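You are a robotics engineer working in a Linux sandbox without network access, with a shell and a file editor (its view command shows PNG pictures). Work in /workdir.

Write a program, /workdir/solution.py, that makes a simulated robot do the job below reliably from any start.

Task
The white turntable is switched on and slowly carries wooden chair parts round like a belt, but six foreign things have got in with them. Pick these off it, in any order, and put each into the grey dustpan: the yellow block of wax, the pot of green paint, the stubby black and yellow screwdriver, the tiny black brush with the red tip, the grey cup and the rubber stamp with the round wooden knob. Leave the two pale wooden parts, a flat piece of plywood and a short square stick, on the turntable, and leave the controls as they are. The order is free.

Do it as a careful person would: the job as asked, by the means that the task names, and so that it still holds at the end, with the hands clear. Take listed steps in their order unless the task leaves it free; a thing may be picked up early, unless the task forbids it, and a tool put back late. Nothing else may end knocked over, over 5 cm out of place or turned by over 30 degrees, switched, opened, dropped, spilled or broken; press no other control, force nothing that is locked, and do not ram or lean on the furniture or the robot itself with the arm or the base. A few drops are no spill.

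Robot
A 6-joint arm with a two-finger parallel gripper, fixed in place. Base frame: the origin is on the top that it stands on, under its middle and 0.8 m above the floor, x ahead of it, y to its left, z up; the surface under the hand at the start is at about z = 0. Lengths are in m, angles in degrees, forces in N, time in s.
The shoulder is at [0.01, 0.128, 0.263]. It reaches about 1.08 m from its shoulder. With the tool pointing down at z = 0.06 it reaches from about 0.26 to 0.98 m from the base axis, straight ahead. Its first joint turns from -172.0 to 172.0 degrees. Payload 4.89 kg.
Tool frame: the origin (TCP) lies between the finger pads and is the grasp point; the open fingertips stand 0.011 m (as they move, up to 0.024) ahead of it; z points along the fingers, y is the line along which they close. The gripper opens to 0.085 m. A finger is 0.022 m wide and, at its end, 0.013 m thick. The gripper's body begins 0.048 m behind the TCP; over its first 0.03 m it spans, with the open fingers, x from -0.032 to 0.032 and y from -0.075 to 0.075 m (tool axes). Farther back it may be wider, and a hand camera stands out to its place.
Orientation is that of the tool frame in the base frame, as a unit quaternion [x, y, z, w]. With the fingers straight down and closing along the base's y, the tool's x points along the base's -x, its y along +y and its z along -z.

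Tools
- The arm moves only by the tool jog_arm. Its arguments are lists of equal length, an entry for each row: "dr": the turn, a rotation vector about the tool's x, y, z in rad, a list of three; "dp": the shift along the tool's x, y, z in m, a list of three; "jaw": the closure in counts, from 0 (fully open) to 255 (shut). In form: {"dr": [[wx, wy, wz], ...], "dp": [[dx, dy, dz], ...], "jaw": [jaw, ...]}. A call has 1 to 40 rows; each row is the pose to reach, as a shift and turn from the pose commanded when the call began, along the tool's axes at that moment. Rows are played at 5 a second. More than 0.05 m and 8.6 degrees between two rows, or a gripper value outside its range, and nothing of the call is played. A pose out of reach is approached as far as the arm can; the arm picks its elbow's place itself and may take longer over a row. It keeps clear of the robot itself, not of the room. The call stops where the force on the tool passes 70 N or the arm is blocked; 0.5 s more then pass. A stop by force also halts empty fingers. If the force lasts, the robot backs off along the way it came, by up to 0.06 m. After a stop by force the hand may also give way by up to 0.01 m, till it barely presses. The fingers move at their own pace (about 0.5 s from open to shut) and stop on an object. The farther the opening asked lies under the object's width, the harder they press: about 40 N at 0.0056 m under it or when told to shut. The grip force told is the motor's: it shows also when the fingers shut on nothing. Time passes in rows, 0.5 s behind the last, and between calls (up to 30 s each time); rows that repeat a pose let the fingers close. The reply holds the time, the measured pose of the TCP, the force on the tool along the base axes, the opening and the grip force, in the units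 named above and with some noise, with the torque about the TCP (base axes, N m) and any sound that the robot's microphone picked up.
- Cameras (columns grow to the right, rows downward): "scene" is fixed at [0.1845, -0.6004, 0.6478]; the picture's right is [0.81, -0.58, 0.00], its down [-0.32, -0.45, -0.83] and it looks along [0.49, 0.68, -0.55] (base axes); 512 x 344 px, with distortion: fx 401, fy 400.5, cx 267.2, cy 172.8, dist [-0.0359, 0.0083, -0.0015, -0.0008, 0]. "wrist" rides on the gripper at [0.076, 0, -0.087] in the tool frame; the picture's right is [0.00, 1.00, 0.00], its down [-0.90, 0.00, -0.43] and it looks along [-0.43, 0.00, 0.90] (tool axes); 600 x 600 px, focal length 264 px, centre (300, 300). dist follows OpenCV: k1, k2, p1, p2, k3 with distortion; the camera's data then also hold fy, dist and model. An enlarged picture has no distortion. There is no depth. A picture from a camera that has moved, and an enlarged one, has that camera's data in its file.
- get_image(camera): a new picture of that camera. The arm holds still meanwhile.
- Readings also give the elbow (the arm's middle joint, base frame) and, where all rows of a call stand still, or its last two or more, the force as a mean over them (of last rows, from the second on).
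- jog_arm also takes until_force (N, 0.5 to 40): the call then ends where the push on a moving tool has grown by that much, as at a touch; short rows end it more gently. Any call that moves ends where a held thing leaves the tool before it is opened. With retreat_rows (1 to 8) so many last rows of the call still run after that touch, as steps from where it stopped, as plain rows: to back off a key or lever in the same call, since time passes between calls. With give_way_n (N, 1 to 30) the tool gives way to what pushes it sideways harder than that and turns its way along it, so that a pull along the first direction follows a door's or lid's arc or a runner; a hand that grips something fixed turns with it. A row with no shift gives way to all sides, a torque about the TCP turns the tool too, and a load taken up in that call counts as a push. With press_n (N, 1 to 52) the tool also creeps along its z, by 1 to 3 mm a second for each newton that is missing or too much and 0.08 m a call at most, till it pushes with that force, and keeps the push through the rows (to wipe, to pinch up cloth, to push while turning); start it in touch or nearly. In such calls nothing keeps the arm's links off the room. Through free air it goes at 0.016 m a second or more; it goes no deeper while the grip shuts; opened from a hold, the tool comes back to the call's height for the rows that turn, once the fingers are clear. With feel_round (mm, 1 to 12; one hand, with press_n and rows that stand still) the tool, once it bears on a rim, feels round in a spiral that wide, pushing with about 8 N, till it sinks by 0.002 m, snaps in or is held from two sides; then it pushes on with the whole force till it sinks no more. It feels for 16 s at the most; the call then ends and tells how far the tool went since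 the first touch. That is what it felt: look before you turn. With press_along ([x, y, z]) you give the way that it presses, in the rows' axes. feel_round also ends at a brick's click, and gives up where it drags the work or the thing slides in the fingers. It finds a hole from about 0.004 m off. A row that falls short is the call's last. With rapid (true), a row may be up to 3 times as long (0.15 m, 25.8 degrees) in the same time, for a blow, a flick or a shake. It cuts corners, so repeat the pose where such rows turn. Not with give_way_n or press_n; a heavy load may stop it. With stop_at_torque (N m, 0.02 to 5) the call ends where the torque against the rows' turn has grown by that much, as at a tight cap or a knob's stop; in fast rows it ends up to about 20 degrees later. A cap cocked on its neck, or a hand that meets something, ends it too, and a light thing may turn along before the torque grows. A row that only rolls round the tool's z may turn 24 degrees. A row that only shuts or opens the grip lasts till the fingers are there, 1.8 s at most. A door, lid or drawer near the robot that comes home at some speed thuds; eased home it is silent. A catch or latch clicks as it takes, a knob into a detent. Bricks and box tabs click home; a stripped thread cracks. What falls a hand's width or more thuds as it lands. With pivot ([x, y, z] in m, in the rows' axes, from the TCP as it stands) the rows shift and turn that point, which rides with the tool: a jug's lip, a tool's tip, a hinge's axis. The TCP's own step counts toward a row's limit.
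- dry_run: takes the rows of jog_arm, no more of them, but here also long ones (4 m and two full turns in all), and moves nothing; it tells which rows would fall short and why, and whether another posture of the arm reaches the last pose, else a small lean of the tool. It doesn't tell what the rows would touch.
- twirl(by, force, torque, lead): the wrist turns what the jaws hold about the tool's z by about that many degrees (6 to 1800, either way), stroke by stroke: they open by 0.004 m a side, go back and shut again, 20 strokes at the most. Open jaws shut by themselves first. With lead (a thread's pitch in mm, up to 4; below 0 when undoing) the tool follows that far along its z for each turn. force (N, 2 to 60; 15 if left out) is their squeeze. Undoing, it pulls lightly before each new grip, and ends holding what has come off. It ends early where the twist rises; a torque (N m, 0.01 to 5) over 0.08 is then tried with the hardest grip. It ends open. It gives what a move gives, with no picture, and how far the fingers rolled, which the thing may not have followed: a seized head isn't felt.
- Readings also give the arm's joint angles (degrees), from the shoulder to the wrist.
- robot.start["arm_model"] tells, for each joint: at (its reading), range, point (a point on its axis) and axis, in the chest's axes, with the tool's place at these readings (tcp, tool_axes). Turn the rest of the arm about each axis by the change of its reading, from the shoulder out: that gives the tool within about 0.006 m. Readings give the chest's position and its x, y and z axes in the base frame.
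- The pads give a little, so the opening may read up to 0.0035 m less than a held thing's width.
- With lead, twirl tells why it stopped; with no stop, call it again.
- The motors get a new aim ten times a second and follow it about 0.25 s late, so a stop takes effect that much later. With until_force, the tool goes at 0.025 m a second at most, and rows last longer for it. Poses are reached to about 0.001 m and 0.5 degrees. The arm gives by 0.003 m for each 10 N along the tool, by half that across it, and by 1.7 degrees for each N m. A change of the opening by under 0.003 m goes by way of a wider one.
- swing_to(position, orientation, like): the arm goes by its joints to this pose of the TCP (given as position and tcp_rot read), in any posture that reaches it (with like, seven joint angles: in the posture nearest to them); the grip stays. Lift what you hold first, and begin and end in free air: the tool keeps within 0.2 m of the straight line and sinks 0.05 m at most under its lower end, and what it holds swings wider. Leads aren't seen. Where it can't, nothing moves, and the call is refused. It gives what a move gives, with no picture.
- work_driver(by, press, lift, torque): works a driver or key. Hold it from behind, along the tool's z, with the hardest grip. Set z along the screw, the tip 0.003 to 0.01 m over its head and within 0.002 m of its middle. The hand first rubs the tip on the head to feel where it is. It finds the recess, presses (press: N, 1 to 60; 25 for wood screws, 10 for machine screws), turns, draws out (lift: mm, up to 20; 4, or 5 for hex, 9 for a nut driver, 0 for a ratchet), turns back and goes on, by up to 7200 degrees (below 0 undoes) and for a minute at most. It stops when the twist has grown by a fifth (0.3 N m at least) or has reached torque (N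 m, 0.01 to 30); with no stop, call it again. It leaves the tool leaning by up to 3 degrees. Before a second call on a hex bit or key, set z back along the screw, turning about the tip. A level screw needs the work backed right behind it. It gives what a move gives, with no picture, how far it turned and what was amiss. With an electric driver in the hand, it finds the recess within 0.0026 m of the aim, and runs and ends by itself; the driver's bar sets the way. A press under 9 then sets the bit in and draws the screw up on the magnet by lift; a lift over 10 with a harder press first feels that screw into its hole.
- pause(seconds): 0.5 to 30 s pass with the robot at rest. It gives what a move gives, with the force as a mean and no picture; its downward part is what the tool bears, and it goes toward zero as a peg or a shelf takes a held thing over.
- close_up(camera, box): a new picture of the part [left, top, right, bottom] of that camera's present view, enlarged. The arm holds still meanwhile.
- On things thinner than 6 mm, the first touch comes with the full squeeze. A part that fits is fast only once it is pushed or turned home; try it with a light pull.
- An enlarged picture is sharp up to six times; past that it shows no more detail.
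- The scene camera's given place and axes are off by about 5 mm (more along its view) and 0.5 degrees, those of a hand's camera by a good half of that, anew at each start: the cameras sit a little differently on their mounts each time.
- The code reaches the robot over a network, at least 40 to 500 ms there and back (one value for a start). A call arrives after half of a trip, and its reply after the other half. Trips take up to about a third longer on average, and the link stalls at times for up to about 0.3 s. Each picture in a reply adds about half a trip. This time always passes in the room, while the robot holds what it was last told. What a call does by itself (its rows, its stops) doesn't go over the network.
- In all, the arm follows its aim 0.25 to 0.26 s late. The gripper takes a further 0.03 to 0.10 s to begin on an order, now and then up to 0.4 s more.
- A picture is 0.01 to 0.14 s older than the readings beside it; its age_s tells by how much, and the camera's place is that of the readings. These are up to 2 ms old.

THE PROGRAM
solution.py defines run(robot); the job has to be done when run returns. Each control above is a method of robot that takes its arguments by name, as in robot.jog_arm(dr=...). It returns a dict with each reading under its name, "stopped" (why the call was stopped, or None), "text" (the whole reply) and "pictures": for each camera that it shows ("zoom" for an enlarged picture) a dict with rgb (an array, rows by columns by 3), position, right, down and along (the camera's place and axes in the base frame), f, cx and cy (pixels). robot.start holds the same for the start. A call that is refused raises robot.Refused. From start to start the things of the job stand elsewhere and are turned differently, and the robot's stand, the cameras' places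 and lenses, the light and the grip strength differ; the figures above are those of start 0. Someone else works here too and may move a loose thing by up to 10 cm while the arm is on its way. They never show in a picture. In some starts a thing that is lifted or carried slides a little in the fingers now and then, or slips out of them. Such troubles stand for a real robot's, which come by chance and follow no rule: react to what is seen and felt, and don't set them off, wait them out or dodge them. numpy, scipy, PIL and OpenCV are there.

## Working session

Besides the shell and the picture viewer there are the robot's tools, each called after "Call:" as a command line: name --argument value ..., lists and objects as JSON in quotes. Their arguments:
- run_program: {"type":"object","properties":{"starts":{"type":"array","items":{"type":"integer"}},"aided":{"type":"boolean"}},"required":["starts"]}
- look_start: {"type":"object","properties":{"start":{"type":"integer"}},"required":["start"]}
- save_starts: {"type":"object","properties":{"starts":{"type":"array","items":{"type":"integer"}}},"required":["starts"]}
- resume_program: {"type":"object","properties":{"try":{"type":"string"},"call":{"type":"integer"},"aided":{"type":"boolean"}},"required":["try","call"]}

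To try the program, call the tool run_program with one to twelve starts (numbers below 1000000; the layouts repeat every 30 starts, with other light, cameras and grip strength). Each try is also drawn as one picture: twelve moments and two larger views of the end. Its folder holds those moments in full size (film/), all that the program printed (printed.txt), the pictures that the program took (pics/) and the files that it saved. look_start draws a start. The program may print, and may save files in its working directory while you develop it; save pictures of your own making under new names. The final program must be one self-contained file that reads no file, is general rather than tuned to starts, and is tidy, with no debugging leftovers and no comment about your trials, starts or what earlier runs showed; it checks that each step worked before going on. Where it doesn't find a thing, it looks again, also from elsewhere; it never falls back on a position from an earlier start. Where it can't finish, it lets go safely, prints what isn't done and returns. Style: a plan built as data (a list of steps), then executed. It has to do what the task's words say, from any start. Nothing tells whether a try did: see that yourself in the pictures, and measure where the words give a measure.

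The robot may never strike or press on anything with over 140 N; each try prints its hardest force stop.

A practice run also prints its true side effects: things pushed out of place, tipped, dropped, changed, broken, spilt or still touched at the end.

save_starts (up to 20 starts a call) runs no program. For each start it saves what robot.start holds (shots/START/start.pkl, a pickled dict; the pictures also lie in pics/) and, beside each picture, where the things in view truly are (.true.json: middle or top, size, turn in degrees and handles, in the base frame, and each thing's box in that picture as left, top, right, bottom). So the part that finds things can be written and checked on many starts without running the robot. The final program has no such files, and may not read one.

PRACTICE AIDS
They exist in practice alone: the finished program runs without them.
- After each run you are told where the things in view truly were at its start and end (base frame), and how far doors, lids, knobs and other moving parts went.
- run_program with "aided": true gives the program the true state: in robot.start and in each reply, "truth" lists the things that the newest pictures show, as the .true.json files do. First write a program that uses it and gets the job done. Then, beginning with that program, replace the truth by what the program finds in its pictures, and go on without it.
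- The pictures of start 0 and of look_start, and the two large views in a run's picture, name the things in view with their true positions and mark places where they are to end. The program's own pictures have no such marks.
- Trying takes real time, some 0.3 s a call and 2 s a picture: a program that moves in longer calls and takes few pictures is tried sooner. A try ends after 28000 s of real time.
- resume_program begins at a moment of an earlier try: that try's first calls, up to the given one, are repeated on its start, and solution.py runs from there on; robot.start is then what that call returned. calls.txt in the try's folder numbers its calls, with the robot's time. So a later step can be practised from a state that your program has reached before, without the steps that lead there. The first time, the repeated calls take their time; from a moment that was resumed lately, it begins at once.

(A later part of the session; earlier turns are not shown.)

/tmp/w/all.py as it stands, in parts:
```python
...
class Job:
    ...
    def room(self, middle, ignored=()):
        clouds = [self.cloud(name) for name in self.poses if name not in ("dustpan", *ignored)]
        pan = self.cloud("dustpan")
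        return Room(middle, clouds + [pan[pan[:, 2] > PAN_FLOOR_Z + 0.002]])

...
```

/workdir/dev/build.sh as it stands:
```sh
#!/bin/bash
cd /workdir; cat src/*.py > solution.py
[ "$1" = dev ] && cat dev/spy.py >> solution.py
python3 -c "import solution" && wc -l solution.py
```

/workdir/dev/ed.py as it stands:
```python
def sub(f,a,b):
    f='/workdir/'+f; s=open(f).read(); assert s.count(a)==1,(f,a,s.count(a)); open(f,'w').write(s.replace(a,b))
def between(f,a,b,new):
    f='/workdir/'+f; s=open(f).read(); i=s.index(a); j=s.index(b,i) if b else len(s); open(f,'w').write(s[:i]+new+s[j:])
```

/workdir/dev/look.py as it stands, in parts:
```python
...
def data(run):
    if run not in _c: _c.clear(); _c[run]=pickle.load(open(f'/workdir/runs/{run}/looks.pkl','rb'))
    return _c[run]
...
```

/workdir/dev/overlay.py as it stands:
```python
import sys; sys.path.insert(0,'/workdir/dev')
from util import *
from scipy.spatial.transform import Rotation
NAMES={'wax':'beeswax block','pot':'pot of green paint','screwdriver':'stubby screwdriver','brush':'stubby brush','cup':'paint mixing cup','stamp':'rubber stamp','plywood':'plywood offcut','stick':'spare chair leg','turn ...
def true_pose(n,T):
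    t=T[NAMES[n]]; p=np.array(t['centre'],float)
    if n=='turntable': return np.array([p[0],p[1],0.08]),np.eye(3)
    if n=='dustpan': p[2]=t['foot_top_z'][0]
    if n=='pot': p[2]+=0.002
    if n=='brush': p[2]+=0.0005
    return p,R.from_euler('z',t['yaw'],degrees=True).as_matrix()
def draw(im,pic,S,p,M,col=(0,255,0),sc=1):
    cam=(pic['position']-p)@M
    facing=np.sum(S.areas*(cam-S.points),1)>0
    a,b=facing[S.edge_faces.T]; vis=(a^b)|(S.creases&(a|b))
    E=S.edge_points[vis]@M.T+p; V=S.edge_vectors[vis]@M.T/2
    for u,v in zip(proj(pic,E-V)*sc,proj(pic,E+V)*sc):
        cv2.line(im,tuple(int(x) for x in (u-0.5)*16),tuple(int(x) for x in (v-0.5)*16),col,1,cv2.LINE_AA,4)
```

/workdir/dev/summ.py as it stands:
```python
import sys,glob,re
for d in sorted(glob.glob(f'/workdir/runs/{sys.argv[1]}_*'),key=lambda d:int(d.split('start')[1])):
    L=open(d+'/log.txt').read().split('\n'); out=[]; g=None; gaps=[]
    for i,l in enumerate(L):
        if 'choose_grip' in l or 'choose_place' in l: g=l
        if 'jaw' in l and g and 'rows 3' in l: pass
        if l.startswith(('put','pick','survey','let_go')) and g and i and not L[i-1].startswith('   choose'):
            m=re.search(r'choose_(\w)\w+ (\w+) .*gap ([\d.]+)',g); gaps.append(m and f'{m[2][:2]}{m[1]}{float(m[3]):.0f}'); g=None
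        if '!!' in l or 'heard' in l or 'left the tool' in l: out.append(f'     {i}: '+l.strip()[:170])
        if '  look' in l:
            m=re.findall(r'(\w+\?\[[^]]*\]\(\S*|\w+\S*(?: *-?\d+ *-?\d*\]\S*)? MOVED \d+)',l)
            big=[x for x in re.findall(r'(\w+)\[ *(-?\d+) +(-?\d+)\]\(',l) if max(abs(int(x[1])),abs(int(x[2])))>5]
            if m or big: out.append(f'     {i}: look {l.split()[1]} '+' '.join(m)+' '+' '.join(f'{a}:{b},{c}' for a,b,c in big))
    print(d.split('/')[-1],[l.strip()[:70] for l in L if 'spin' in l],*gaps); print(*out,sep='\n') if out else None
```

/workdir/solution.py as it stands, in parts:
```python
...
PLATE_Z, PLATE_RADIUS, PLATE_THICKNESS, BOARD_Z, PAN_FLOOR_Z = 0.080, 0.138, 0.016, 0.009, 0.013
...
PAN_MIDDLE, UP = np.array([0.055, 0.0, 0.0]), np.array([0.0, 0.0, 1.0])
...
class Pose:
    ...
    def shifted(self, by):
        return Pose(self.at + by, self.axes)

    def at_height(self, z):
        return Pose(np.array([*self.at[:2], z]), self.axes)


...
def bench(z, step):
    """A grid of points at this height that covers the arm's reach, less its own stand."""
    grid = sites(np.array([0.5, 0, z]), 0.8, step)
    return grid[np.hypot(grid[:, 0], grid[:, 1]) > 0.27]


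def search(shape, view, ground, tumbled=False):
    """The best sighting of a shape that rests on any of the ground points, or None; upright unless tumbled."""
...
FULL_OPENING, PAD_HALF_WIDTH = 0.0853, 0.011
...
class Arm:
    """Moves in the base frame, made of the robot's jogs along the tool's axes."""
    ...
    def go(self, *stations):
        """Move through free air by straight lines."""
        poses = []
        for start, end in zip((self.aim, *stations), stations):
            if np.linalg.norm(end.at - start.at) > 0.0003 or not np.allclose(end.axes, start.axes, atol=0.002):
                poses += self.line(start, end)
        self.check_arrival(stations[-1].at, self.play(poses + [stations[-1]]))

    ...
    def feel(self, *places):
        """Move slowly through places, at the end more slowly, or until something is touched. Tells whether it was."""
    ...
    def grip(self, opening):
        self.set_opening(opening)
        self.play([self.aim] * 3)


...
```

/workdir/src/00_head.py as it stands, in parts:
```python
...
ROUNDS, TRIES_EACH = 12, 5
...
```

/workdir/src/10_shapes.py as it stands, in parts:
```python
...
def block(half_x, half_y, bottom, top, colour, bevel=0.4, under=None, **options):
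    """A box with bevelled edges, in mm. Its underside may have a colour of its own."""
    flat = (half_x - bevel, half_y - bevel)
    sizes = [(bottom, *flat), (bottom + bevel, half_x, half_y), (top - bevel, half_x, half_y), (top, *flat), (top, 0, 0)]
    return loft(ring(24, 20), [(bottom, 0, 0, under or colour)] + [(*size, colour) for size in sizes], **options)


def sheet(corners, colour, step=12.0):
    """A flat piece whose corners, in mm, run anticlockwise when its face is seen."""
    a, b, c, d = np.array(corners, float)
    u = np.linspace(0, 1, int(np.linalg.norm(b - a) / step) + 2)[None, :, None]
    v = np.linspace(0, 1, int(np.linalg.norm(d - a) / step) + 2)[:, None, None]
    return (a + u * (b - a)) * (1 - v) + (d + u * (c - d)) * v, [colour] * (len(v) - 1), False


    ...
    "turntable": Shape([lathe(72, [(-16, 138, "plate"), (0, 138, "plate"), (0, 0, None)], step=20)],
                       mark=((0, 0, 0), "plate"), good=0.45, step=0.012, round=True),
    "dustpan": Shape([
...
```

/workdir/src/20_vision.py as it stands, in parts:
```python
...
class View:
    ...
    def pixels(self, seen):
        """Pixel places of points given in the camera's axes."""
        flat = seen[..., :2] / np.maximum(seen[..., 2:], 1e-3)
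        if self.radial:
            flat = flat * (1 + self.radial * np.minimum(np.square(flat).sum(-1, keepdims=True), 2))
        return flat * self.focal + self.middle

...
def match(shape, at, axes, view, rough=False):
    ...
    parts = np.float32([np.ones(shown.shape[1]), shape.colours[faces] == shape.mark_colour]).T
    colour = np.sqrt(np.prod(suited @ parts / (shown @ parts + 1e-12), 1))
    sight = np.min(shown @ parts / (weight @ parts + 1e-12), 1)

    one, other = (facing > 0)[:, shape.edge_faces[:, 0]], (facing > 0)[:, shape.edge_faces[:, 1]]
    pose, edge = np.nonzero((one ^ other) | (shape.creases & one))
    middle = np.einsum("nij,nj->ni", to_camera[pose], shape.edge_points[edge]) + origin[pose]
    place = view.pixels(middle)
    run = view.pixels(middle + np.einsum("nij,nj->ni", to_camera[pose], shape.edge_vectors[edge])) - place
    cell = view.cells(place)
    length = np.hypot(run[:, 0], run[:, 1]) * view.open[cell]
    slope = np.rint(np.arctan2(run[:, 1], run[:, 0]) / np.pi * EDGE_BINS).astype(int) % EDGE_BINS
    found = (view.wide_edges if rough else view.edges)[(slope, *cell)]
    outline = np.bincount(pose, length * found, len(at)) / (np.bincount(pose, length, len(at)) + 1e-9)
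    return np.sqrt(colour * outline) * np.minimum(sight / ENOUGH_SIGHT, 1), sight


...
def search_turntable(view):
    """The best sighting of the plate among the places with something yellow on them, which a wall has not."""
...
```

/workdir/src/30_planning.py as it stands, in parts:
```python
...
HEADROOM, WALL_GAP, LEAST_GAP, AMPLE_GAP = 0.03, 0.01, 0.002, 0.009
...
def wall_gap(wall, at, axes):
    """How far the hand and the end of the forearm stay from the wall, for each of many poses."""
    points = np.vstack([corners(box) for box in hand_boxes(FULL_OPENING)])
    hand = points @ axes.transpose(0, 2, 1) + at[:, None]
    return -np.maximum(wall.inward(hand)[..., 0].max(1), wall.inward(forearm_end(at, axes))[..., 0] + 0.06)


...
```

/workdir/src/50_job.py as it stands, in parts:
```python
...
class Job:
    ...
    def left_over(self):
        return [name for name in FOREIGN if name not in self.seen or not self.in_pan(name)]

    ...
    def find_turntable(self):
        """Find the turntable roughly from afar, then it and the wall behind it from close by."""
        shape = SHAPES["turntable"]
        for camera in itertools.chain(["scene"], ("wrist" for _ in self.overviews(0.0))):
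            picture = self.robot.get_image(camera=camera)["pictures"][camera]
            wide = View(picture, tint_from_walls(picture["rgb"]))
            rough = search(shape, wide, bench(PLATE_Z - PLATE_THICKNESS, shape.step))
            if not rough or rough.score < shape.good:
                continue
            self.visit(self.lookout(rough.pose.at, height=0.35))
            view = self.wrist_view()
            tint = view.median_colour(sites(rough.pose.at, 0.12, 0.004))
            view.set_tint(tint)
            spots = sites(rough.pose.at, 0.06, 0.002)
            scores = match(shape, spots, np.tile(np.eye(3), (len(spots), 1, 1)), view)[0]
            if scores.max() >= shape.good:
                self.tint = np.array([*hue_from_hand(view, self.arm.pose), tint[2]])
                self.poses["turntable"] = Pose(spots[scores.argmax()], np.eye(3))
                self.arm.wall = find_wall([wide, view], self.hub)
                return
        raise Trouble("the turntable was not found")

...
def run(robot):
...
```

```bash
cd /workdir && python3 - <<'E'
import sys; sys.path.insert(0,'dev')
from ed import *
sub('src/10_shapes.py','mark=((0, 0, 0), "plate"), good=0.45,','mark=((0, 0, 0), "plate"), good=0.35,')
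sub('src/50_job.py','rough = search(shape, wide, bench(PLATE_Z - PLATE_THICKNESS, shape.step))','rough = search_turntable(wide)')
E
dev/build.sh; awk 'length>120{print FILENAME":"FNR": "length": "$0}' src/*.py; python3 -m pyflakes solution.py 2>&1 | head; python3 - <<'E'
import ast,re,collections
s=open('/workdir/solution.py').read(); t=ast.parse(s)
words=collections.Counter(re.findall(r'[A-Za-z_]\w*',s))
names=set()
for n in ast.walk(t):
    if isinstance(n,(ast.FunctionDef,ast.ClassDef)): names.add(n.name)
    if isinstance(n,ast.Name) and isinstance(n.ctx,ast.Store): names.add(n.id)
    if isinstance(n,ast.Attribute) and isinstance(n.ctx,ast.Store): names.add(n.attr)
    if isinstance(n,ast.arg): names.add(n.arg)
    if isinstance(n,ast.alias): names.add((n.asname or n.name))
print('once:',[n for n in names if words[n]<2])
for f in ast.walk(t):
    if isinstance(f,ast.FunctionDef):
        st={n.id for n in ast.walk(f) if isinstance(n,ast.Name) and isinstance(n.ctx,ast.Store)}|{a.arg for a in f.args.args}
        ld={n.id for n in ast.walk(f) if isinstance(n,ast.Name) and isinstance(n.ctx,ast.Load)}
        top={n.name for n in t.body if isinstance(n,(ast.FunctionDef,ast.ClassDef))}
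        if st-ld-{'_','self'}: print(f.name,'unused',st-ld-{'_','self'})
        if st&top: print(f.name,'shadows',st&top)
E
```

```text
1244 solution.py
src/10_shapes.py:31: 121:     sizes = [(bottom, *flat), (bottom + bevel, half_x, half_y), (top - bevel, half_x, half_y), (top, *flat), (top, 0, 0)]
src/30_planning.py:145: 122:             gap = np.min([self.room.gap(placed), wall_gap(self.wall, at[batch], axes[batch]) - WALL_GAP, limit[batch]], 0)
src/50_job.py:368: 121:         waiting = [name for name in self.left_over() if self.seen >= {name, "dustpan"} and self.tries[name] < TRIES_EACH]
python3.13: No module named pyflakes
once: ['__mul__']
sheet shadows {'corners'}
match shadows {'run'}
```

```bash
cd /workdir && python3 - <<'E'
import sys; sys.path.insert(0,'dev')
from ed import *
sub('src/10_shapes.py','''    flat = (half_x - bevel, half_y - bevel)
    sizes = [(bottom, *flat), (bottom + bevel, half_x, half_y), (top - bevel, half_x, half_y), (top, *flat), (top, 0, 0)]
''','''    full, flat = (half_x, half_y), (half_x - bevel, half_y - bevel)
    sizes = [(bottom, *flat), (bottom + bevel, *full), (top - bevel, *full), (top, *flat), (top, 0, 0)]
''')
sub('src/10_shapes.py','def sheet(corners, colour, step=12.0):','def sheet(outline, colour, step=12.0):')
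sub('src/10_shapes.py','a, b, c, d = np.array(corners, float)','a, b, c, d = np.array(outline, float)')
sub('src/30_planning.py','''            gap = np.min([self.room.gap(placed), wall_gap(self.wall, at[batch], axes[batch]) - WALL_GAP, limit[batch]], 0)
''','''            to_wall = wall_gap(self.wall, at[batch], axes[batch]) - WALL_GAP
            gap = np.min([self.room.gap(placed), to_wall, limit[batch]], 0)
''')
sub('src/50_job.py','''        waiting = [name for name in self.left_over() if self.seen >= {name, "dustpan"} and self.tries[name] < TRIES_EACH]
''','''        waiting = [name for name in self.left_over()
                   if self.seen >= {name, "dustpan"} and self.tries[name] < TRIES_EACH]
''')
sub('src/20_vision.py','''    run = view.pixels(middle''','''    extent = view.pixels(middle''')
sub('src/20_vision.py','np.hypot(run[:, 0], run[:, 1])','np.hypot(extent[:, 0], extent[:, 1])')
sub('src/20_vision.py','np.arctan2(run[:, 1], run[:, 0])','np.arctan2(extent[:, 1], extent[:, 0])')
E
dev/build.sh dev; awk 'length>120{print FILENAME":"FNR": "length": "$0}' src/*.py
```

```text
1302 solution.py
```

Call:
run_program --starts '[217,253,203,236,204,256,232,231]' --aided true

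```text
start 217: the program ran to its end; ended at 278 s after 102 calls; force stops 0; side effects: none; picture: runs/025_start217/film.png
truly, at the start (base frame, m): beeswax block middle [0.814, -0.125, 0.091], turned -152.0 degrees; dustpan middle [0.581, -0.096, 0.041], turned 119.0 degrees; pot of green paint middle [0.891, -0.173, 0.103], turned -152.0 degrees; stubby screwdriver middle [0.97, -0.131, 0.096], turned -152.0 degrees; stubby brush middle [0.957, -0.017, 0.082], turned 29.0 degrees; paint mixing cup middle [0.897, 0.007, 0.103], turned -152.0 degrees; rubber stamp middle [0.818, -0.035, 0.119], turned -152.0 degrees; teach arm upper link middle [0.533, 0.192, 0.127], turned to -0.0 degrees (shut 0.0, open 60.0); teach arm swivel middle [0.534, 0.227, 0.085], turned to -0.0 degrees (shut 0.0, open -45.0); yellow signal wire middle [0.585, 0.22, 0.068]; teach arm fore link middle [0.545, 0.168, 0.09], turned to 0.0 degrees (shut 0.0, open 100.0); green signal wire middle [0.584, 0.227, 0.063]; sleeved lead middle [0.57, 0.245, 0.053]; grey signal wire middle [0.59, 0.218, 0.064]; black potentiometer lead middle [0.575, 0.234, 0.035]; charging plug middle [0.47, 0.358, 0.005], turned -135.0 degrees
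truly, at the end (base frame, m): beeswax block middle [0.568, -0.005, 0.024], turned 136.0 degrees; dustpan middle [0.577, -0.098, 0.041], turned 120.0 degrees; pot of green paint middle [0.507, -0.123, 0.036], turned -138.0 degrees; stubby screwdriver middle [0.474, -0.037, 0.03], turned -167.0 degrees; stubby brush middle [0.463, -0.077, 0.016], turned -15.0 degrees; paint mixing cup middle [0.578, -0.085, 0.035], turned -136.0 degrees; rubber stamp middle [0.64, -0.045, 0.052], turned 154.0 degrees; lid of the green paint middle [0.507, -0.123, 0.057], turned -138.0 degrees; grey elbow wire middle [0.538, 0.176, 0.146]; red elbow wire middle [0.537, 0.18, 0.147]; green elbow wire middle [0.535, 0.182, 0.142]; teach arm upper link middle [0.533, 0.192, 0.127], turned to -0.0 degrees (shut 0.0, open 60.0); teach arm fore link middle [0.545, 0.168, 0.09], turned to 0.0 degrees (shut 0.0, open 100.0); teach arm hand middle [0.53, 0.175, 0.038], turned to 0.0 degrees (shut 0.0, open 110.0); teach arm swivel middle [0.534, 0.227, 0.085], turned to -0.0 degrees (shut 0.0, open -45.0); yellow signal wire middle [0.585, 0.22, 0.068]
truly, parts that move: teach arm upper link turns from 0 (shut) to 60 (open) degrees: -0 at the start, -0 to -0 on the way, -0 at the end; teach arm swivel turns from 0 (shut) to -45 (open) degrees: -0 at the start, -0 to -0 on the way, -0 at the end; teach arm fore link turns from 0 (shut) to 100 (open) degrees: 0 at the start, 0 to 0 on the way, 0 at the end; turntable plate turns from 0 (shut) to 90 (open) degrees: -17.2 at the start, -17.3 to -17.1 on the way, -17.3 at the end; teach arm hand turns from 0 (shut) to 110 (open) degrees: 0 at the start, 0 to 0 on the way, 0 at the end; turntable knob turns from -135 (shut) to 135 (open) degrees: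 25 at the start, 25 to 25 on the way, 25 at the end

start 253: the program ran to its end; ended at 315 s after 104 calls; force stops 0; side effects: none; picture: runs/025_start253/film.png
truly, at the start (base frame, m): beeswax block middle [0.488, -0.514, 0.091], turned 163.0 degrees; dustpan middle [0.342, -0.352, 0.041], turned -95.0 degrees; pot of green paint middle [0.508, -0.602, 0.103], turned 163.0 degrees; stubby screwdriver middle [0.593, -0.629, 0.096], turned 163.0 degrees; stubby brush middle [0.651, -0.586, 0.082], turned -142.0 degrees; paint mixing cup middle [0.64, -0.48, 0.103], turned 163.0 degrees; rubber stamp middle [0.554, -0.453, 0.119], turned 163.0 degrees
truly, at the end (base frame, m): beeswax block middle [0.38, -0.432, 0.024], turned 100.0 degrees; dustpan middle [0.333, -0.349, 0.041], turned -96.0 degrees; pot of green paint middle [0.263, -0.349, 0.036], turned 171.0 degrees; stubby screwdriver middle [0.264, -0.438, 0.03], turned 178.0 degrees; stubby brush middle [0.238, -0.406, 0.015], turned -139.0 degrees; paint mixing cup middle [0.346, -0.362, 0.035], turned -172.0 degrees; rubber stamp middle [0.412, -0.369, 0.052], turned 118.0 degrees; lid of the green paint middle [0.263, -0.349, 0.057], turned 171.0 degrees; plywood offcut middle [0.562, -0.537, 0.085], turned 163.0 degrees; turntable plate middle [0.574, -0.541, 0.072], turned to -17.3 degrees (shut 0.0, open 90.0); teach arm fore link middle [0.504, -0.117, 0.09], turned to 0.0 degrees (shut 0.0, open 100.0); teach arm upper link middle [0.513, -0.092, 0.127], turned to -0.0 degrees (shut 0.0, open 60.0); spare chair leg middle [0.592, -0.565, 0.085], turned 163.0 degrees; red wrist wire middle [0.49, -0.106, 0.048]; teach arm hand middle [0.499, -0.101, 0.038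], turned to 0.0 degrees (shut 0.0, open 110.0)
truly, parts that move: turntable plate turns from 0 (shut) to 90 (open) degrees: -17.2 at the start, -17.5 to -17 on the way, -17.3 at the end; teach arm upper link turns from 0 (shut) to 60 (open) degrees: -0 at the start, -0 to -0 on the way, -0 at the end; teach arm fore link turns from 0 (shut) to 100 (open) degrees: 0 at the start, 0 to 0 on the way, 0 at the end; teach arm hand turns from 0 (shut) to 110 (open) degrees: 0 at the start, 0 to 0 on the way, 0 at the end; turntable knob turns from -135 (shut) to 135 (open) degrees: 25 at the start, 25 to 25 on the way, 25 at the end; yellow play button slides from 0 (shut) to 1 (open) mm: -0 at the start, -0 to -0 on the way, -0 at the end; teach arm swivel turns from 0 (shut) to -45 (open) degrees: -0 at the start, -0 to -0 on the way, -0 at the end

start 203: the program ran to its end; ended at 293 s after 104 calls; force stops 0; side effects: none; picture: runs/025_start203/film.png
truly, at the start (base frame, m): beeswax block middle [0.779, -0.089, 0.091], turned -152.0 degrees; dustpan middle [0.55, -0.066, 0.041], turned 65.0 degrees; pot of green paint middle [0.855, -0.137, 0.103], turned -152.0 degrees; stubby screwdriver middle [0.935, -0.095, 0.096], turned -152.0 degrees; stubby brush middle [0.943, 0.021, 0.082], turned 40.0 degrees; paint mixing cup middle [0.862, 0.043, 0.103], turned -152.0 degrees; rubber stamp middle [0.771, 0.016, 0.119], turned -59.0 degrees; red elbow wire middle [0.501, 0.216, 0.147]; teach arm upper link middle [0.498, 0.227, 0.127], turned to -0.0 degrees (shut 0.0, open 60.0); teach arm swivel middle [0.498, 0.262, 0.085], turned to -0.0 degrees (shut 0.0, open -45.0); yellow signal wire middle [0.55, 0.255, 0.068]; green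 signal wire middle [0.548, 0.262, 0.063]; sleeved lead middle [0.535, 0.28, 0.053]; grey signal wire middle [0.555, 0.254, 0.064]; teach arm fore link middle [0.51, 0.203, 0.09], turned to 0.0 degrees (shut 0.0, open 100.0); white potentiometer lead middle [0.525, 0.284, 0.045]
truly, at the end (base frame, m): beeswax block middle [0.628, -0.01, 0.024], turned -116.0 degrees; dustpan middle [0.549, -0.066, 0.041], turned 65.0 degrees; pot of green paint middle [0.486, -0.028, 0.036], turned -151.0 degrees; stubby screwdriver middle [0.539, 0.044, 0.03], turned 156.0 degrees; stubby brush middle [0.494, 0.026, 0.015], turned 110.0 degrees; paint mixing cup middle [0.56, -0.058, 0.035], turned 175.0 degrees; rubber stamp middle [0.636, -0.093, 0.052], turned -116.0 degrees; lid of the green paint middle [0.486, -0.029, 0.057], turned -151.0 degrees; grey elbow wire middle [0.503, 0.212, 0.146]; red elbow wire middle [0.501, 0.216, 0.147]; green elbow wire middle [0.5, 0.217, 0.142]; teach arm upper link middle [0.498, 0.227, 0.127], turned to -0.0 degrees (shut 0.0, open 60.0); teach arm fore link middle [0.51, 0.203, 0.09], turned to 0.0 degrees (shut 0.0, open 100.0); red wrist wire middle [0.492, 0.201, 0.048]; teach arm hand middle [0.495, 0.21, 0.038], turned to 0.0 degrees (shut 0.0, open 110.0); teach arm swivel middle [0.498, 0.262, 0.085], turned to -0.0 degrees (shut 0.0, open -45.0)
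truly, parts that move: teach arm upper link turns from 0 (shut) to 60 (open) degrees: -0 at the start, -0 to -0 on the way, -0 at the end; teach arm swivel turns from 0 (shut) to -45 (open) degrees: -0 at the start, -0 to -0 on the way, -0 at the end; teach arm fore link turns from 0 (shut) to 100 (open) degrees: 0 at the start, 0 to 0 on the way, 0 at the end; turntable plate turns from 0 (shut) to 90 (open) degrees: -17.2 at the start, -17.3 to -16.1 on the way, -16.1 at the end; teach arm hand turns from 0 (shut) to 110 (open) degrees: 0 at the start, 0 to 0 on the way, 0 at the end; turntable knob turns from -135 (shut) to 135 (open) degrees: 25 at the start, 25 to 25 on the way, 25 at the end; yellow play button slides from 0 (shut) to 1 (open) mm: -0 at the start, -0 to -0 on the way, -0 at the end

start 236: the program ran to its end; ended at 268 s after 102 calls; force stops 0; side effects: none; picture: runs/025_start236/film.png
truly, at the start (base frame, m): beeswax block middle [0.779, -0.089, 0.091], turned -152.0 degrees; dustpan middle [0.564, -0.071, 0.041], turned 68.0 degrees; pot of green paint middle [0.855, -0.137, 0.103], turned -152.0 degrees; stubby screwdriver middle [0.935, -0.095, 0.096], turned -152.0 degrees; stubby brush middle [0.938, -0.005, 0.082], turned -152.0 degrees; paint mixing cup middle [0.839, 0.017, 0.103], turned 112.0 degrees; rubber stamp middle [0.756, -0.012, 0.119], turned 15.0 degrees
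truly, at the end (base frame, m): beeswax block middle [0.632, -0.013, 0.024], turned -127.0 degrees; dustpan middle [0.558, -0.069, 0.041], turned 69.0 degrees; pot of green paint middle [0.496, -0.035, 0.036], turned -164.0 degrees; stubby screwdriver middle [0.54, 0.043, 0.03], turned 157.0 degrees; stubby brush middle [0.501, 0.025, 0.015], turned 113.0 degrees; paint mixing cup middle [0.572, -0.062, 0.035], turned 101.0 degrees; rubber stamp middle [0.638, -0.088, 0.052], turned 45.0 degrees; lid of the green paint middle [0.496, -0.035, 0.057], turned -164.0 degrees; grey elbow wire middle [0.503, 0.212, 0.146]; red elbow wire middle [0.501, 0.216, 0.147]; green elbow wire middle [0.5, 0.217, 0.142]; teach arm upper link middle [0.498, 0.227, 0.127], turned to -0.0 degrees (shut 0.0, open 60.0); teach arm fore link middle [0.51, 0.203, 0.09], turned to 0.0 degrees (shut 0.0, open 100.0); red wrist wire middle [0.492, 0.201, 0.048]; teach arm hand middle [0.495, 0.21, 0.038], turned to 0.0 degrees (shut 0.0, open 110.0); teach arm swivel middle [0.498, 0.262, 0.085], turned to -0.0 degrees (shut 0.0, open -45.0)
truly, parts that move: turntable plate turns from 0 (shut) to 90 (open) degrees: -17.2 at the start, -17.3 to -15.7 on the way, -16.1 at the end; teach arm upper link turns from 0 (shut) to 60 (open) degrees: -0 at the start, -0 to -0 on the way, -0 at the end; teach arm fore link turns from 0 (shut) to 100 (open) degrees: 0 at the start, 0 to 0 on the way, 0 at the end; teach arm swivel turns from 0 (shut) to -45 (open) degrees: -0 at the start, -0 to -0 on the way, -0 at the end; teach arm hand turns from 0 (shut) to 110 (open) degrees: 0 at the start, 0 to 0 on the way, 0 at the end; turntable knob turns from -135 (shut) to 135 (open) degrees: 25 at the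 start, 25 to 25 on the way, 25 at the end; yellow play button slides from 0 (shut) to 1 (open) mm: -0 at the start, -0 to -0 on the way, -0 at the end

start 204: the program ran to its end; ended at 310 s after 102 calls; force stops 0; side effects: none; picture: runs/025_start204/film.png
truly, at the start (base frame, m): beeswax block middle [0.73, -0.041, 0.091], turned -49.0 degrees; dustpan middle [0.488, -0.048, 0.041], turned -48.0 degrees; pot of green paint middle [0.82, -0.102, 0.103], turned -152.0 degrees; stubby screwdriver middle [0.894, -0.072, 0.096], turned -29.0 degrees; paint mixing cup middle [0.873, 0.084, 0.103], turned 120.0 degrees; rubber stamp middle [0.764, 0.063, 0.119], turned -165.0 degrees; teach arm upper link middle [0.463, 0.262, 0.127], turned to -0.0 degrees (shut 0.0, open 60.0); teach arm swivel middle [0.463, 0.297, 0.085], turned to -0.0 degrees (shut 0.0, open -45.0); teach arm fore link middle [0.475, 0.238, 0.09], turned to 0.0 degrees (shut 0.0, open 100.0); lid of the red paint middle [0.237, 0.301, 0.045], turned -135.0 degrees; green signal wire middle [0.513, 0.297, 0.063]; teach arm hand middle [0.46, 0.246, 0.038], turned to 0.0 degrees (shut 0.0, open 110.0); sleeved lead middle [0.5, 0.316, 0.053]; stirring stick middle [0.308, 0.301, 0.002], turned 41.0 degrees; pot of red paint middle [0.237, 0.301, 0.024], turned -135.0 degrees; lid of the blue paint middle [0.18, 0.244, 0.045], turned -135.0 degrees
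truly, at the end (base frame, m): beeswax block middle [0.591, -0.07, 0.024], turned -49.0 degrees; dustpan middle [0.488, -0.048, 0.041], turned -48.0 degrees; pot of green paint middle [0.443, -0.097, 0.036], turned -155.0 degrees; stubby screwdriver middle [0.514, -0.166, 0.03], turned -122.0 degrees; stubby brush middle [0.541, -0.098, 0.015], turned 117.0 degrees; paint mixing cup middle [0.502, -0.05, 0.035], turned 136.0 degrees; rubber stamp middle [0.551, -0.005, 0.052], turned 148.0 degrees; lid of the green paint middle [0.443, -0.097, 0.057], turned -155.0 degrees; teach arm fore link middle [0.475, 0.238, 0.09], turned to 0.0 degrees (shut 0.0, open 100.0); teach arm upper link middle [0.463, 0.262, 0.127], turned to -0.0 degrees (shut 0.0, open 60.0); plywood offcut middle [0.813, -0.018, 0.085], turned -151.0 degrees; turntable plate middle [0.823, -0.012, 0.072], turned to -16.1 degrees (shut 0.0, open 90.0); red wrist wire middle [0.457, 0.236, 0.048]; spare chair leg middle [0.854, -0.015, 0.085], turned -151.0 degrees; teach arm hand middle [0.46, 0.246, 0.038], turned to 0.0 degrees (shut 0.0, open 110.0)
truly, parts that move: teach arm upper link turns from 0 (shut) to 60 (open) degrees: -0 at the start, -0 to -0 on the way, -0 at the end; teach arm swivel turns from 0 (shut) to -45 (open) degrees: -0 at the start, -0 to -0 on the way, -0 at the end; teach arm fore link turns from 0 (shut) to 100 (open) degrees: 0 at the start, 0 to 0 on the way, 0 at the end; teach arm hand turns from 0 (shut) to 110 (open) degrees: 0 at the start, 0 to 0 on the way, 0 at the end; turntable plate turns from 0 (shut) to 90 (open) degrees: -17.2 at the start, -17.2 to -15.6 on the way, -16.1 at the end; turntable knob turns from -135 (shut) to 135 (open) degrees: 25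 at the start, 25 to 25 on the way, 25 at the end; yellow play button slides from 0 (shut) to 1 (open) mm: -0 at the start, -0 to -0 on the way, -0 at the end

start 256: the program ran to its end; ended at 287 s after 106 calls; force stops 0; side effects: none; picture: runs/025_start256/film.png
truly, at the start (base frame, m): beeswax block middle [0.779, -0.089, 0.091], turned -152.0 degrees; dustpan middle [0.548, -0.121, 0.041], turned 176.0 degrees; pot of green paint middle [0.855, -0.137, 0.103], turned -152.0 degrees; stubby screwdriver middle [0.935, -0.095, 0.096], turned -152.0 degrees; stubby brush middle [0.945, 0.01, 0.082], turned -66.0 degrees; paint mixing cup middle [0.872, 0.034, 0.103], turned 107.0 degrees; rubber stamp middle [0.752, -0.025, 0.119], turned -66.0 degrees
truly, at the end (base frame, m): beeswax block middle [0.466, -0.078, 0.024], turned 177.0 degrees; dustpan middle [0.549, -0.123, 0.041], turned 176.0 degrees; pot of green paint middle [0.529, -0.192, 0.036], turned -164.0 degrees; stubby screwdriver middle [0.44, -0.179, 0.03], turned -108.0 degrees; stubby brush middle [0.468, -0.206, 0.016], turned 42.0 degrees; paint mixing cup middle [0.535, -0.114, 0.035], turned 82.0 degrees; rubber stamp middle [0.538, -0.037, 0.052], turned -3.0 degrees; lid of the green paint middle [0.529, -0.192, 0.057], turned -164.0 degrees; teach arm upper link middle [0.498, 0.227, 0.127], turned to -0.0 degrees (shut 0.0, open 60.0); teach arm fore link middle [0.51, 0.203, 0.09], turned to 0.0 degrees (shut 0.0, open 100.0); red wrist wire middle [0.492, 0.201, 0.048]; teach arm hand middle [0.495, 0.21, 0.038], turned to 0.0 degrees (shut 0.0, open 110.0); teach arm swivel middle [0.498, 0.262, 0.085], turned to -0.0 degrees (shut 0.0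, open -45.0)
truly, parts that move: turntable plate turns from 0 (shut) to 90 (open) degrees: -17.2 at the start, -17.3 to -16.9 on the way, -16.9 at the end; teach arm fore link turns from 0 (shut) to 100 (open) degrees: 0 at the start, 0 to 0 on the way, 0 at the end; teach arm upper link turns from 0 (shut) to 60 (open) degrees: -0 at the start, -0 to -0 on the way, -0 at the end; teach arm swivel turns from 0 (shut) to -45 (open) degrees: -0 at the start, -0 to -0 on the way, -0 at the end; teach arm hand turns from 0 (shut) to 110 (open) degrees: 0 at the start, 0 to 0 on the way, 0 at the end; turntable knob turns from -135 (shut) to 135 (open) degrees: 25 at the start, 25 to 25 on the way, 25 at the end

start 232: the program ran to its end; ended at 279 s after 102 calls; force stops 0; side effects: none; picture: runs/025_start232/film.png
truly, at the start (base frame, m): beeswax block middle [0.79, -0.098, 0.091], turned -79.0 degrees; dustpan middle [0.578, -0.095, 0.041], turned -63.0 degrees; pot of green paint middle [0.891, -0.173, 0.103], turned -152.0 degrees; stubby screwdriver middle [0.97, -0.131, 0.096], turned -152.0 degrees; stubby brush middle [0.974, -0.041, 0.082], turned -152.0 degrees; paint mixing cup middle [0.937, 0.015, 0.103], turned 25.0 degrees; rubber stamp middle [0.839, 0.004, 0.119], turned -77.0 degrees
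truly, at the end (base frame, m): beeswax block middle [0.661, -0.15, 0.024], turned 119.0 degrees; dustpan middle [0.579, -0.096, 0.041], turned -62.0 degrees; pot of green paint middle [0.516, -0.138, 0.036], turned -149.0 degrees; stubby screwdriver middle [0.574, -0.207, 0.03], turned -157.0 degrees; stubby brush middle [0.543, -0.185, 0.015], turned -91.0 degrees; paint mixing cup middle [0.595, -0.107, 0.035], turned -24.0 degrees; rubber stamp middle [0.662, -0.069, 0.052], turned -50.0 degrees; lid of the green paint middle [0.516, -0.138, 0.057], turned -149.0 degrees; teach arm upper link middle [0.533, 0.192, 0.127], turned to -0.0 degrees (shut 0.0, open 60.0); teach arm fore link middle [0.545, 0.168, 0.09], turned to 0.0 degrees (shut 0.0, open 100.0); plywood offcut middle [0.883, -0.088, 0.085], turned -152.0 degrees; turntable plate middle [0.894, -0.083, 0.072], turned to -17.3 degrees (shut 0.0, open 90.0); red wrist wire middle [0.527, 0.165, 0.048]; teach arm hand middle [0.53, 0.175, 0.038], turned to 0.0 degrees (shut 0.0, open 110.0); spare chair leg middle [0.924, -0.086, 0.085], turned -152.0 degrees; teach arm swivel middle [0.534, 0.227, 0.085], turned to -0.0 degrees (shut 0.0, open -45.0)
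truly, parts that move: turntable plate turns from 0 (shut) to 90 (open) degrees: -17.2 at the start, -17.3 to -17.1 on the way, -17.3 at the end; teach arm fore link turns from 0 (shut) to 100 (open) degrees: 0 at the start, 0 to 0 on the way, 0 at the end; teach arm upper link turns from 0 (shut) to 60 (open) degrees: -0 at the start, -0 to -0 on the way, -0 at the end; teach arm swivel turns from 0 (shut) to -45 (open) degrees: -0 at the start, -0 to -0 on the way, -0 at the end; teach arm hand turns from 0 (shut) to 110 (open) degrees: 0 at the start, 0 to 0 on the way, 0 at the end; turntable knob turns from -135 (shut) to 135 (open) degrees: 25 at the start, 25 to 25 on the way, 25 at the end; yellow play button slides from 0 (shut) to 1 (open) mm: -0 at the start, -0 to -0 on the way, -0 at the end; power switch turns from 0 (shut) to 28 (open) degrees: 28 at the start, 28 to 28 on the way, 28 at the end

start 231: the program ran to its end; ended at 289 s after 106 calls; force stops 0; side effects: none; picture: runs/025_start231/film.png
truly, at the start (base frame, m): beeswax block middle [0.744, -0.054, 0.091], turned -152.0 degrees; dustpan middle [0.466, -0.119, 0.041], turned 89.0 degrees; pot of green paint middle [0.82, -0.102, 0.103], turned -152.0 degrees; stubby screwdriver middle [0.899, -0.06, 0.096], turned -152.0 degrees; stubby brush middle [0.776, 0.012, 0.082], turned 31.0 degrees; paint mixing cup middle [0.827, 0.078, 0.103], turned -152.0 degrees; rubber stamp middle [0.747, 0.054, 0.119], turned 124.0 degrees; red elbow wire middle [0.466, 0.251, 0.147]; green elbow wire middle [0.465, 0.252, 0.142]; teach arm upper link middle [0.463, 0.262, 0.127], turned to -0.0 degrees (shut 0.0, open 60.0); teach arm fore link middle [0.475, 0.238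, 0.09], turned to 0.0 degrees (shut 0.0, open 100.0); teach arm swivel middle [0.463, 0.297, 0.085], turned to -0.0 degrees (shut 0.0, open -45.0); yellow signal wire middle [0.514, 0.291, 0.068]; grey signal wire middle [0.519, 0.289, 0.064]; green signal wire middle [0.513, 0.297, 0.063]; teach arm hand middle [0.46, 0.246, 0.038], turned to 0.0 degrees (shut 0.0, open 110.0)
truly, at the end (base frame, m): beeswax block middle [0.52, -0.034, 0.024], turned -91.0 degrees; dustpan middle [0.461, -0.12, 0.041], turned 89.0 degrees; pot of green paint middle [0.392, -0.109, 0.036], turned -168.0 degrees; stubby screwdriver middle [0.405, -0.021, 0.03], turned 178.0 degrees; stubby brush middle [0.377, -0.051, 0.015], turned -48.0 degrees; paint mixing cup middle [0.472, -0.106, 0.035], turned 171.0 degrees; rubber stamp middle [0.55, -0.107, 0.052], turned 89.0 degrees; lid of the green paint middle [0.392, -0.109, 0.057], turned -168.0 degrees; teach arm upper link middle [0.463, 0.262, 0.127], turned to -0.0 degrees (shut 0.0, open 60.0); teach arm fore link middle [0.475, 0.238, 0.09], turned to 0.0 degrees (shut 0.0, open 100.0); red wrist wire middle [0.457, 0.236, 0.048]; teach arm hand middle [0.46, 0.246, 0.038], turned to 0.0 degrees (shut 0.0, open 110.0); teach arm swivel middle [0.463, 0.297, 0.085], turned to -0.0 degrees (shut 0.0, open -45.0); yellow signal wire middle [0.514, 0.291, 0.068]; grey signal wire middle [0.519, 0.289, 0.064]; plywood offcut middle [0.813, -0.018, 0.085], turned -152.0 degrees
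truly, parts that move: teach arm upper link turns from 0 (shut) to 60 (open) degrees: -0 at the start, -0 to -0 on the way, -0 at the end; teach arm fore link turns from 0 (shut) to 100 (open) degrees: 0 at the start, 0 to 0 on the way, 0 at the end; teach arm swivel turns from 0 (shut) to -45 (open) degrees: -0 at the start, -0 to -0 on the way, -0 at the end; teach arm hand turns from 0 (shut) to 110 (open) degrees: 0 at the start, 0 to 0 on the way, 0 at the end; turntable plate turns from 0 (shut) to 90 (open) degrees: -17.2 at the start, -17.8 to -17.1 on the way, -17.2 at the end; turntable knob turns from -135 (shut) to 135 (open) degrees: 25 at the start, 25 to 25 on the way, 25 at the end; yellow play button slides from 0 (shut) to 1 (open) mm: -0 at the start, -0 to -0 on the way, -0 at the end; power switch turns from 0 (shut) to 28 (open) degrees: 28 at the start, 28 to 28 on the way, 28 at the end
```

```bash
cd /workdir && python3 dev/summ.py 025; cat runs/025_*/printed.txt; python3 - <<'E'
import sys; sys.path.insert(0,'dev')
from look import *
for run in ('025_start253','025_start236','025_start231','025_start217'):
    print(run)
    last=None
    for k,d in enumerate(data(run)):
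        t=d['truth'].get('dustpan')
        if t:
            c=np.array(t['centre'])
            if last is not None and np.linalg.norm(c-last)>0.0012: print('  look',k,'held',d['held'],(c-last)*1000)
            last=c
E
```

```text
025_start203 ['spin 0.0 hub [ 0.857 -0.048  0.08 ] wall -45.0 -0.186 shift [1.25 3.65'] stg9 stp9 cug9 cup9 pog9 pop9 scg9 scp9 wag9 wap9 brg7 brp6
025_start204 ['spin 0.0 hub [ 0.82  -0.012  0.08 ] wall -45.0 -0.182 shift [-4.2   0.'] stg9 stp9 cug9 cup9 pog9 pop9 scg9 scp9 wag9 wap9 brg7 brp6
     86: look 13 wax[-1  1](0.82) MOVED 65 
025_start217 ['spin 0.0 hub [ 0.893 -0.083  0.08 ] wall -45.0 -0.182 shift [ 0.3  -4.'] stg9 stp9 cug9 cup9 pog9 pop9 scg8 scp9 wag9 wap7 brg7 brp9
     6: look 0 dustpan?[-1 -3](0.86) 
     44: look 7 cup[-1  1](0.77) MOVED 29 
     151: look 23 plywood(0.65) MOVED 9 
025_start231 ['spin 0.0 hub [ 0.821 -0.01   0.08 ] wall -45.0 -0.184 shift [0.3  1.25'] stg9 stp9 cug9 cup9 pog9 pop9 scg9 scp9 wag9 wap9 brg7 brp8
     6: look 0 dustpan?[-2  2](0.85) 
     128: look 19 brush[-1 -1](0.76) MOVED 55 
025_start232 ['spin 0.0 hub [ 0.893 -0.084  0.08 ] wall -44.0 -0.18 shift [-3.35 -6. '] stg9 stp9 cug9 cup9 pog9 pop9 scg9 scp9 wag9 wap8 brg7 brp4
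     107: look 16  cup:6,-4
025_start236 ['spin 0.0 hub [ 0.855 -0.047  0.08 ] wall -47.0 -0.19 shift [ 0.15 -1. '] stg9 stp9 cug9 cup9 pog9 pop9 scg9 scp9 wag9 wap9 brg7 brp9
     149: look 22 wax[-2  1](0.88) MOVED 8 
025_start253 ['spin 0.0 hub [ 0.573 -0.537  0.08 ] wall -90.0 -0.186 shift [ 1.   -3.'] stg9 stp9 cug9 cup9 pog9 pop9 scg9 scp9 wag9 wap9 brg7 brp6
     6: look 0  dustpan:-2,6
     7: look 1  dustpan:-2,6
     86: look 13 screwdriver[0 1](0.69) MOVED 36 
     149: look 22 cup[3 1](0.90) MOVED 8 screwdriver[1 2](0.63) MOVED 9 wax[3 0](0.83) MOVED 9 dustpan:7,-1 stamp:10,0
     152: look 23 stamp[0 3](0.72) MOVED 10 
     154: look 24  dustpan:7,-1
025_start256 ['spin 0.0 hub [ 0.856 -0.047  0.08 ] wall -45.0 -0.178 shift [ 1.25 -1.'] stg9 stp9 cug9 cup9 pog9 pop9 scg9 scp9 wag9 wap9 brg7 brp9
     6: look 0 dustpan?[-1  0](0.88) 
025_start253
  look 22 held None [-9.  3.  0.]
025_start236
  look 21 held None [-6.  2.  0.]
025_start231
  look 23 held None [-5. -2.  0.]
025_start217
  look 15 held None [-2.  1.  0.]
  look 21 held None [-2. -3.  0.]
```

```bash
cd /workdir && for r in 025_start253 025_start236 025_start231; do echo == $r; sed -n '/^put brush/,/^confirm/p' runs/$r/log.txt | cut -c1-200; done; grep -n "" runs/025_start253/calls.txt | sed -n '93,102p' | cut -c1-300
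```

```text
== 025_start253
put brush
   choose_place brush at [ 0.247 -0.402  0.037] lean [-0.  0.  0.] twist -59 w 0 open 14 gap 6.6 cpu 1.3
   call 93 t 284.3 rows 21 jaw 255 [0.2473, -0.4027, 0.1428] 0.0042 33.8 
  look 21 cpu 1.0 dustpan[-2  2](0.73) plywood[-2  1] stick[3 3] stamp[2 2](0.76) cup[3 0](0.88) pot[4 2](0.56) screwdriver[2 3](0.67) wax[3 0](0.82)
   choose_place brush at [ 0.247 -0.402  0.037] lean [-0.  0.  0.] twist -59 w 0 open 14 gap 6.3 cpu 1.5
   call 95 t 289.1 rows 3 jaw 255 [0.2474, -0.4016, 0.1453] 0.0042 33.5 
   call 96 t 295.6 rows 31 jaw 255 [0.2455, -0.4021, 0.0373] 0.0042 33.6 stopped in row 28: the force on the tool changed by as much as was ask
   call 97 t 297.4 rows 3 jaw 214 [0.2443, -0.4021, 0.0372] 0.0139 0.1 
   call 98 t 299.7 rows 7 jaw 214 [0.247, -0.4007, 0.1451] 0.0139 0.1 
confirm brush
== 025_start236
put brush
   choose_place brush at [0.513 0.022 0.037] lean [-0.  0.  0.] twist -54 w 0 open 14 gap 4.8 cpu 1.6
   call 91 t 243.9 rows 20 jaw 255 [0.513, 0.0226, 0.1439] 0.0044 23.9 
  look 20 cpu 0.7 dustpan[-2  1] plywood stick stamp[-1 -2] cup[-1 -1] pot[-1 -2](0.56) screwdriver[3 0](0.73) wax[ 2 -1](0.85)
   choose_place brush at [0.505 0.025 0.037] lean [-0.  0.  0.] twist -54 w 0 open 14 gap 8.7 cpu 1.2
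   call 93 t 247.3 rows 3 jaw 255 [0.5055, 0.0242, 0.1445] 0.0044 23.6 
   call 94 t 253.4 rows 31 jaw 255 [0.5052, 0.0246, 0.0372] 0.0044 24.2 stopped in row 28: the force on the tool changed by as much as was ask
   call 95 t 254.8 rows 3 jaw 214 [0.505, 0.0256, 0.0372] 0.0143 0.1 
   call 96 t 256.8 rows 7 jaw 214 [0.5042, 0.0248, 0.1456] 0.0143 0.0 
confirm brush
== 025_start231
put brush
   choose_place brush at [ 0.475 -0.044  0.037] lean [-0.  0.  0.] twist -37 w 0 open 14 gap 3.0 cpu 1.2
   call 93 t 258.8 rows 15 jaw 255 [0.475, -0.045, 0.1442] 0.0044 31.8 
  look 21 cpu 0.8 dustpan[0 1] plywood[-1 -1] stick[-1  1] stamp[ 1 -3] cup[ 1 -4] pot[1 2](0.59) screwdriver[1 0](0.67) wax[2 2](0.84)
   choose_place brush at [ 0.387 -0.049  0.037] lean [-0.  0.  0.] twist -15 w 0 open 14 gap 4.5 cpu 1.3
   call 95 t 263.0 rows 6 jaw 255 [0.3877, -0.0485, 0.1453] 0.0044 32.2 
  look 22 cpu 0.8 dustpan[0 1] plywood stick stamp[ 1 -3] cup[ 1 -4] pot[1 2](0.55) screwdriver[1 2](0.74) wax[1 3](0.79)
   choose_place brush at [ 0.379 -0.048  0.037] lean [-0.  0.  0.] twist -14 w 0 open 14 gap 7.5 cpu 1.2
   call 97 t 266.6 rows 3 jaw 255 [0.3785, -0.0487, 0.1442] 0.0044 31.8 
   call 98 t 272.8 rows 31 jaw 255 [0.3785, -0.048, 0.037] 0.0044 31.7 stopped in row 28: the force on the tool changed by as much as was ask
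   call 99 t 274.5 rows 3 jaw 214 [0.3785, -0.048, 0.0372] 0.0141 0.0 
   call 100 t 276.6 rows 7 jaw 214 [0.3783, -0.0483, 0.1447] 0.0141 0.1 
confirm brush
93:93 284.3 s jog_arm
94:94 284.7 s get_image
95:95 289.1 s jog_arm
96:96 295.6 s jog_arm
97:97 297.4 s jog_arm
98:98 299.7 s jog_arm
99:99 301.6 s jog_arm
100:100 302.1 s get_image
101:101 308.5 s jog_arm
102:102 309.0 s get_image
```

```bash
cd /workdir && cat src/*.py > solution.py && cat >> solution.py <<'E'

def run(robot):
    arm=Arm(robot); arm.jaw=255
    def tell(w):
        r=robot.get_image(camera='scene'); T={t['name']:t for t in r['truth']}
        p=robot.pause(seconds=0.5)
        print(w,arm.pose.at,p['wrist_force'],p['grip_width'],T['dustpan']['centre'],T.get('stubby brush',{}).get('centre'))
    tell('hover')
    arm.feel(np.array([0.247,-0.402,0.025])); tell('touch')
    arm.grip(0.014); tell('open')
    arm.go(arm.aim.at_height(0.145)); tell('up')
    arm.grip(FULL_OPENING); tell('wide')
E
```

```text
(no output)
```

Call:
resume_program --try "025_start253" --call 95 --aided true

```text
start 253: the program ran to its end; ended at 306 s after 14 calls; force stops 0; side effects: none; picture: runs/026_start253/film.png
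truly, at the start (base frame, m): beeswax block middle [0.488, -0.514, 0.091], turned 163.0 degrees; dustpan middle [0.342, -0.352, 0.041], turned -95.0 degrees; pot of green paint middle [0.508, -0.602, 0.103], turned 163.0 degrees; stubby screwdriver middle [0.593, -0.629, 0.096], turned 163.0 degrees; stubby brush middle [0.651, -0.586, 0.082], turned -142.0 degrees; paint mixing cup middle [0.64, -0.48, 0.103], turned 163.0 degrees; rubber stamp middle [0.554, -0.453, 0.119], turned 163.0 degrees
truly, at the end (base frame, m): beeswax block middle [0.382, -0.432, 0.024], turned 100.0 degrees; dustpan middle [0.334, -0.35, 0.041], turned -95.0 degrees; pot of green paint middle [0.262, -0.349, 0.036], turned 171.0 degrees; stubby screwdriver middle [0.259, -0.441, 0.03], turned -176.0 degrees; stubby brush middle [0.236, -0.404, 0.015], turned -141.0 degrees; paint mixing cup middle [0.347, -0.363, 0.035], turned -171.0 degrees; rubber stamp middle [0.413, -0.37, 0.052], turned 118.0 degrees; lid of the green paint middle [0.262, -0.349, 0.057], turned 171.0 degrees; plywood offcut middle [0.562, -0.537, 0.085], turned 163.0 degrees; turntable plate middle [0.574, -0.541, 0.072], turned to -17.1 degrees (shut 0.0, open 90.0); teach arm fore link middle [0.504, -0.117, 0.09], turned to 0.0 degrees (shut 0.0, open 100.0); spare chair leg middle [0.593, -0.564, 0.085], turned 164.0 degrees; teach arm hand middle [0.499, -0.101, 0.038], turned to 0.0 degrees (shut 0.0, open 110.0); teach arm upper link middle [0.513, -0.092, 0.127], turned to -0.0 degrees (shut 0.0, open 60.0); grey signal wire middle [0.572, -0.113, 0.064]; yellow signal wire middle [0.569, -0.108, 0.068]
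truly, parts that move: turntable plate turns from 0 (shut) to 90 (open) degrees: -17.2 at the start, -18.3 to -17 on the way, -17.1 at the end; teach arm upper link turns from 0 (shut) to 60 (open) degrees: -0 at the start, -0 to -0 on the way, -0 at the end; teach arm fore link turns from 0 (shut) to 100 (open) degrees: 0 at the start, 0 to 0 on the way, 0 at the end; teach arm hand turns from 0 (shut) to 110 (open) degrees: 0 at the start, 0 to 0 on the way, 0 at the end; turntable knob turns from -135 (shut) to 135 (open) degrees: 25 at the start, 25 to 25 on the way, 25 at the end; yellow play button slides from 0 (shut) to 1 (open) mm: -0 at the start, -0 to -0 on the way, -0 at the end; teach arm swivel turns from 0 (shut) to -45 (open) degrees: -0 at the start, -0 to -0 on the way, -0 at the end
hover [ 0.2476 -0.4019  0.1456] [-0.1, 0.3, 0.4] 0.0042 [0.342, -0.352, 0.041] [0.244, -0.405, 0.124]
touch [ 0.2455 -0.4021  0.037 ] [-0.8, -0.4, 0.1] 0.0042 [0.341, -0.352, 0.041] [0.242, -0.405, 0.015]
open [ 0.2444 -0.4023  0.0373] [0.0, -0.4, 0.7] 0.0137 [0.334, -0.35, 0.041] [0.236, -0.404, 0.015]
up [ 0.2469 -0.4009  0.1458] [-1.4, -0.1, -0.4] 0.0137 [0.334, -0.35, 0.041] [0.236, -0.404, 0.015]
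wide [ 0.2469 -0.4009  0.1457] [-0.2, 0.5, -0.3] 0.085 [0.334, -0.35, 0.041] [0.236, -0.404, 0.015]
```

```bash
cd /workdir && python3 - <<'E'
s=open('solution.py').read()
s=s.replace("    arm.grip(0.014); tell('open')","    arm.go(arm.aim.shifted(UP*0.002)); tell('eased')\n    arm.grip(0.014); tell('open')")
open('solution.py','w').write(s)
E
```

```text
(no output)
```

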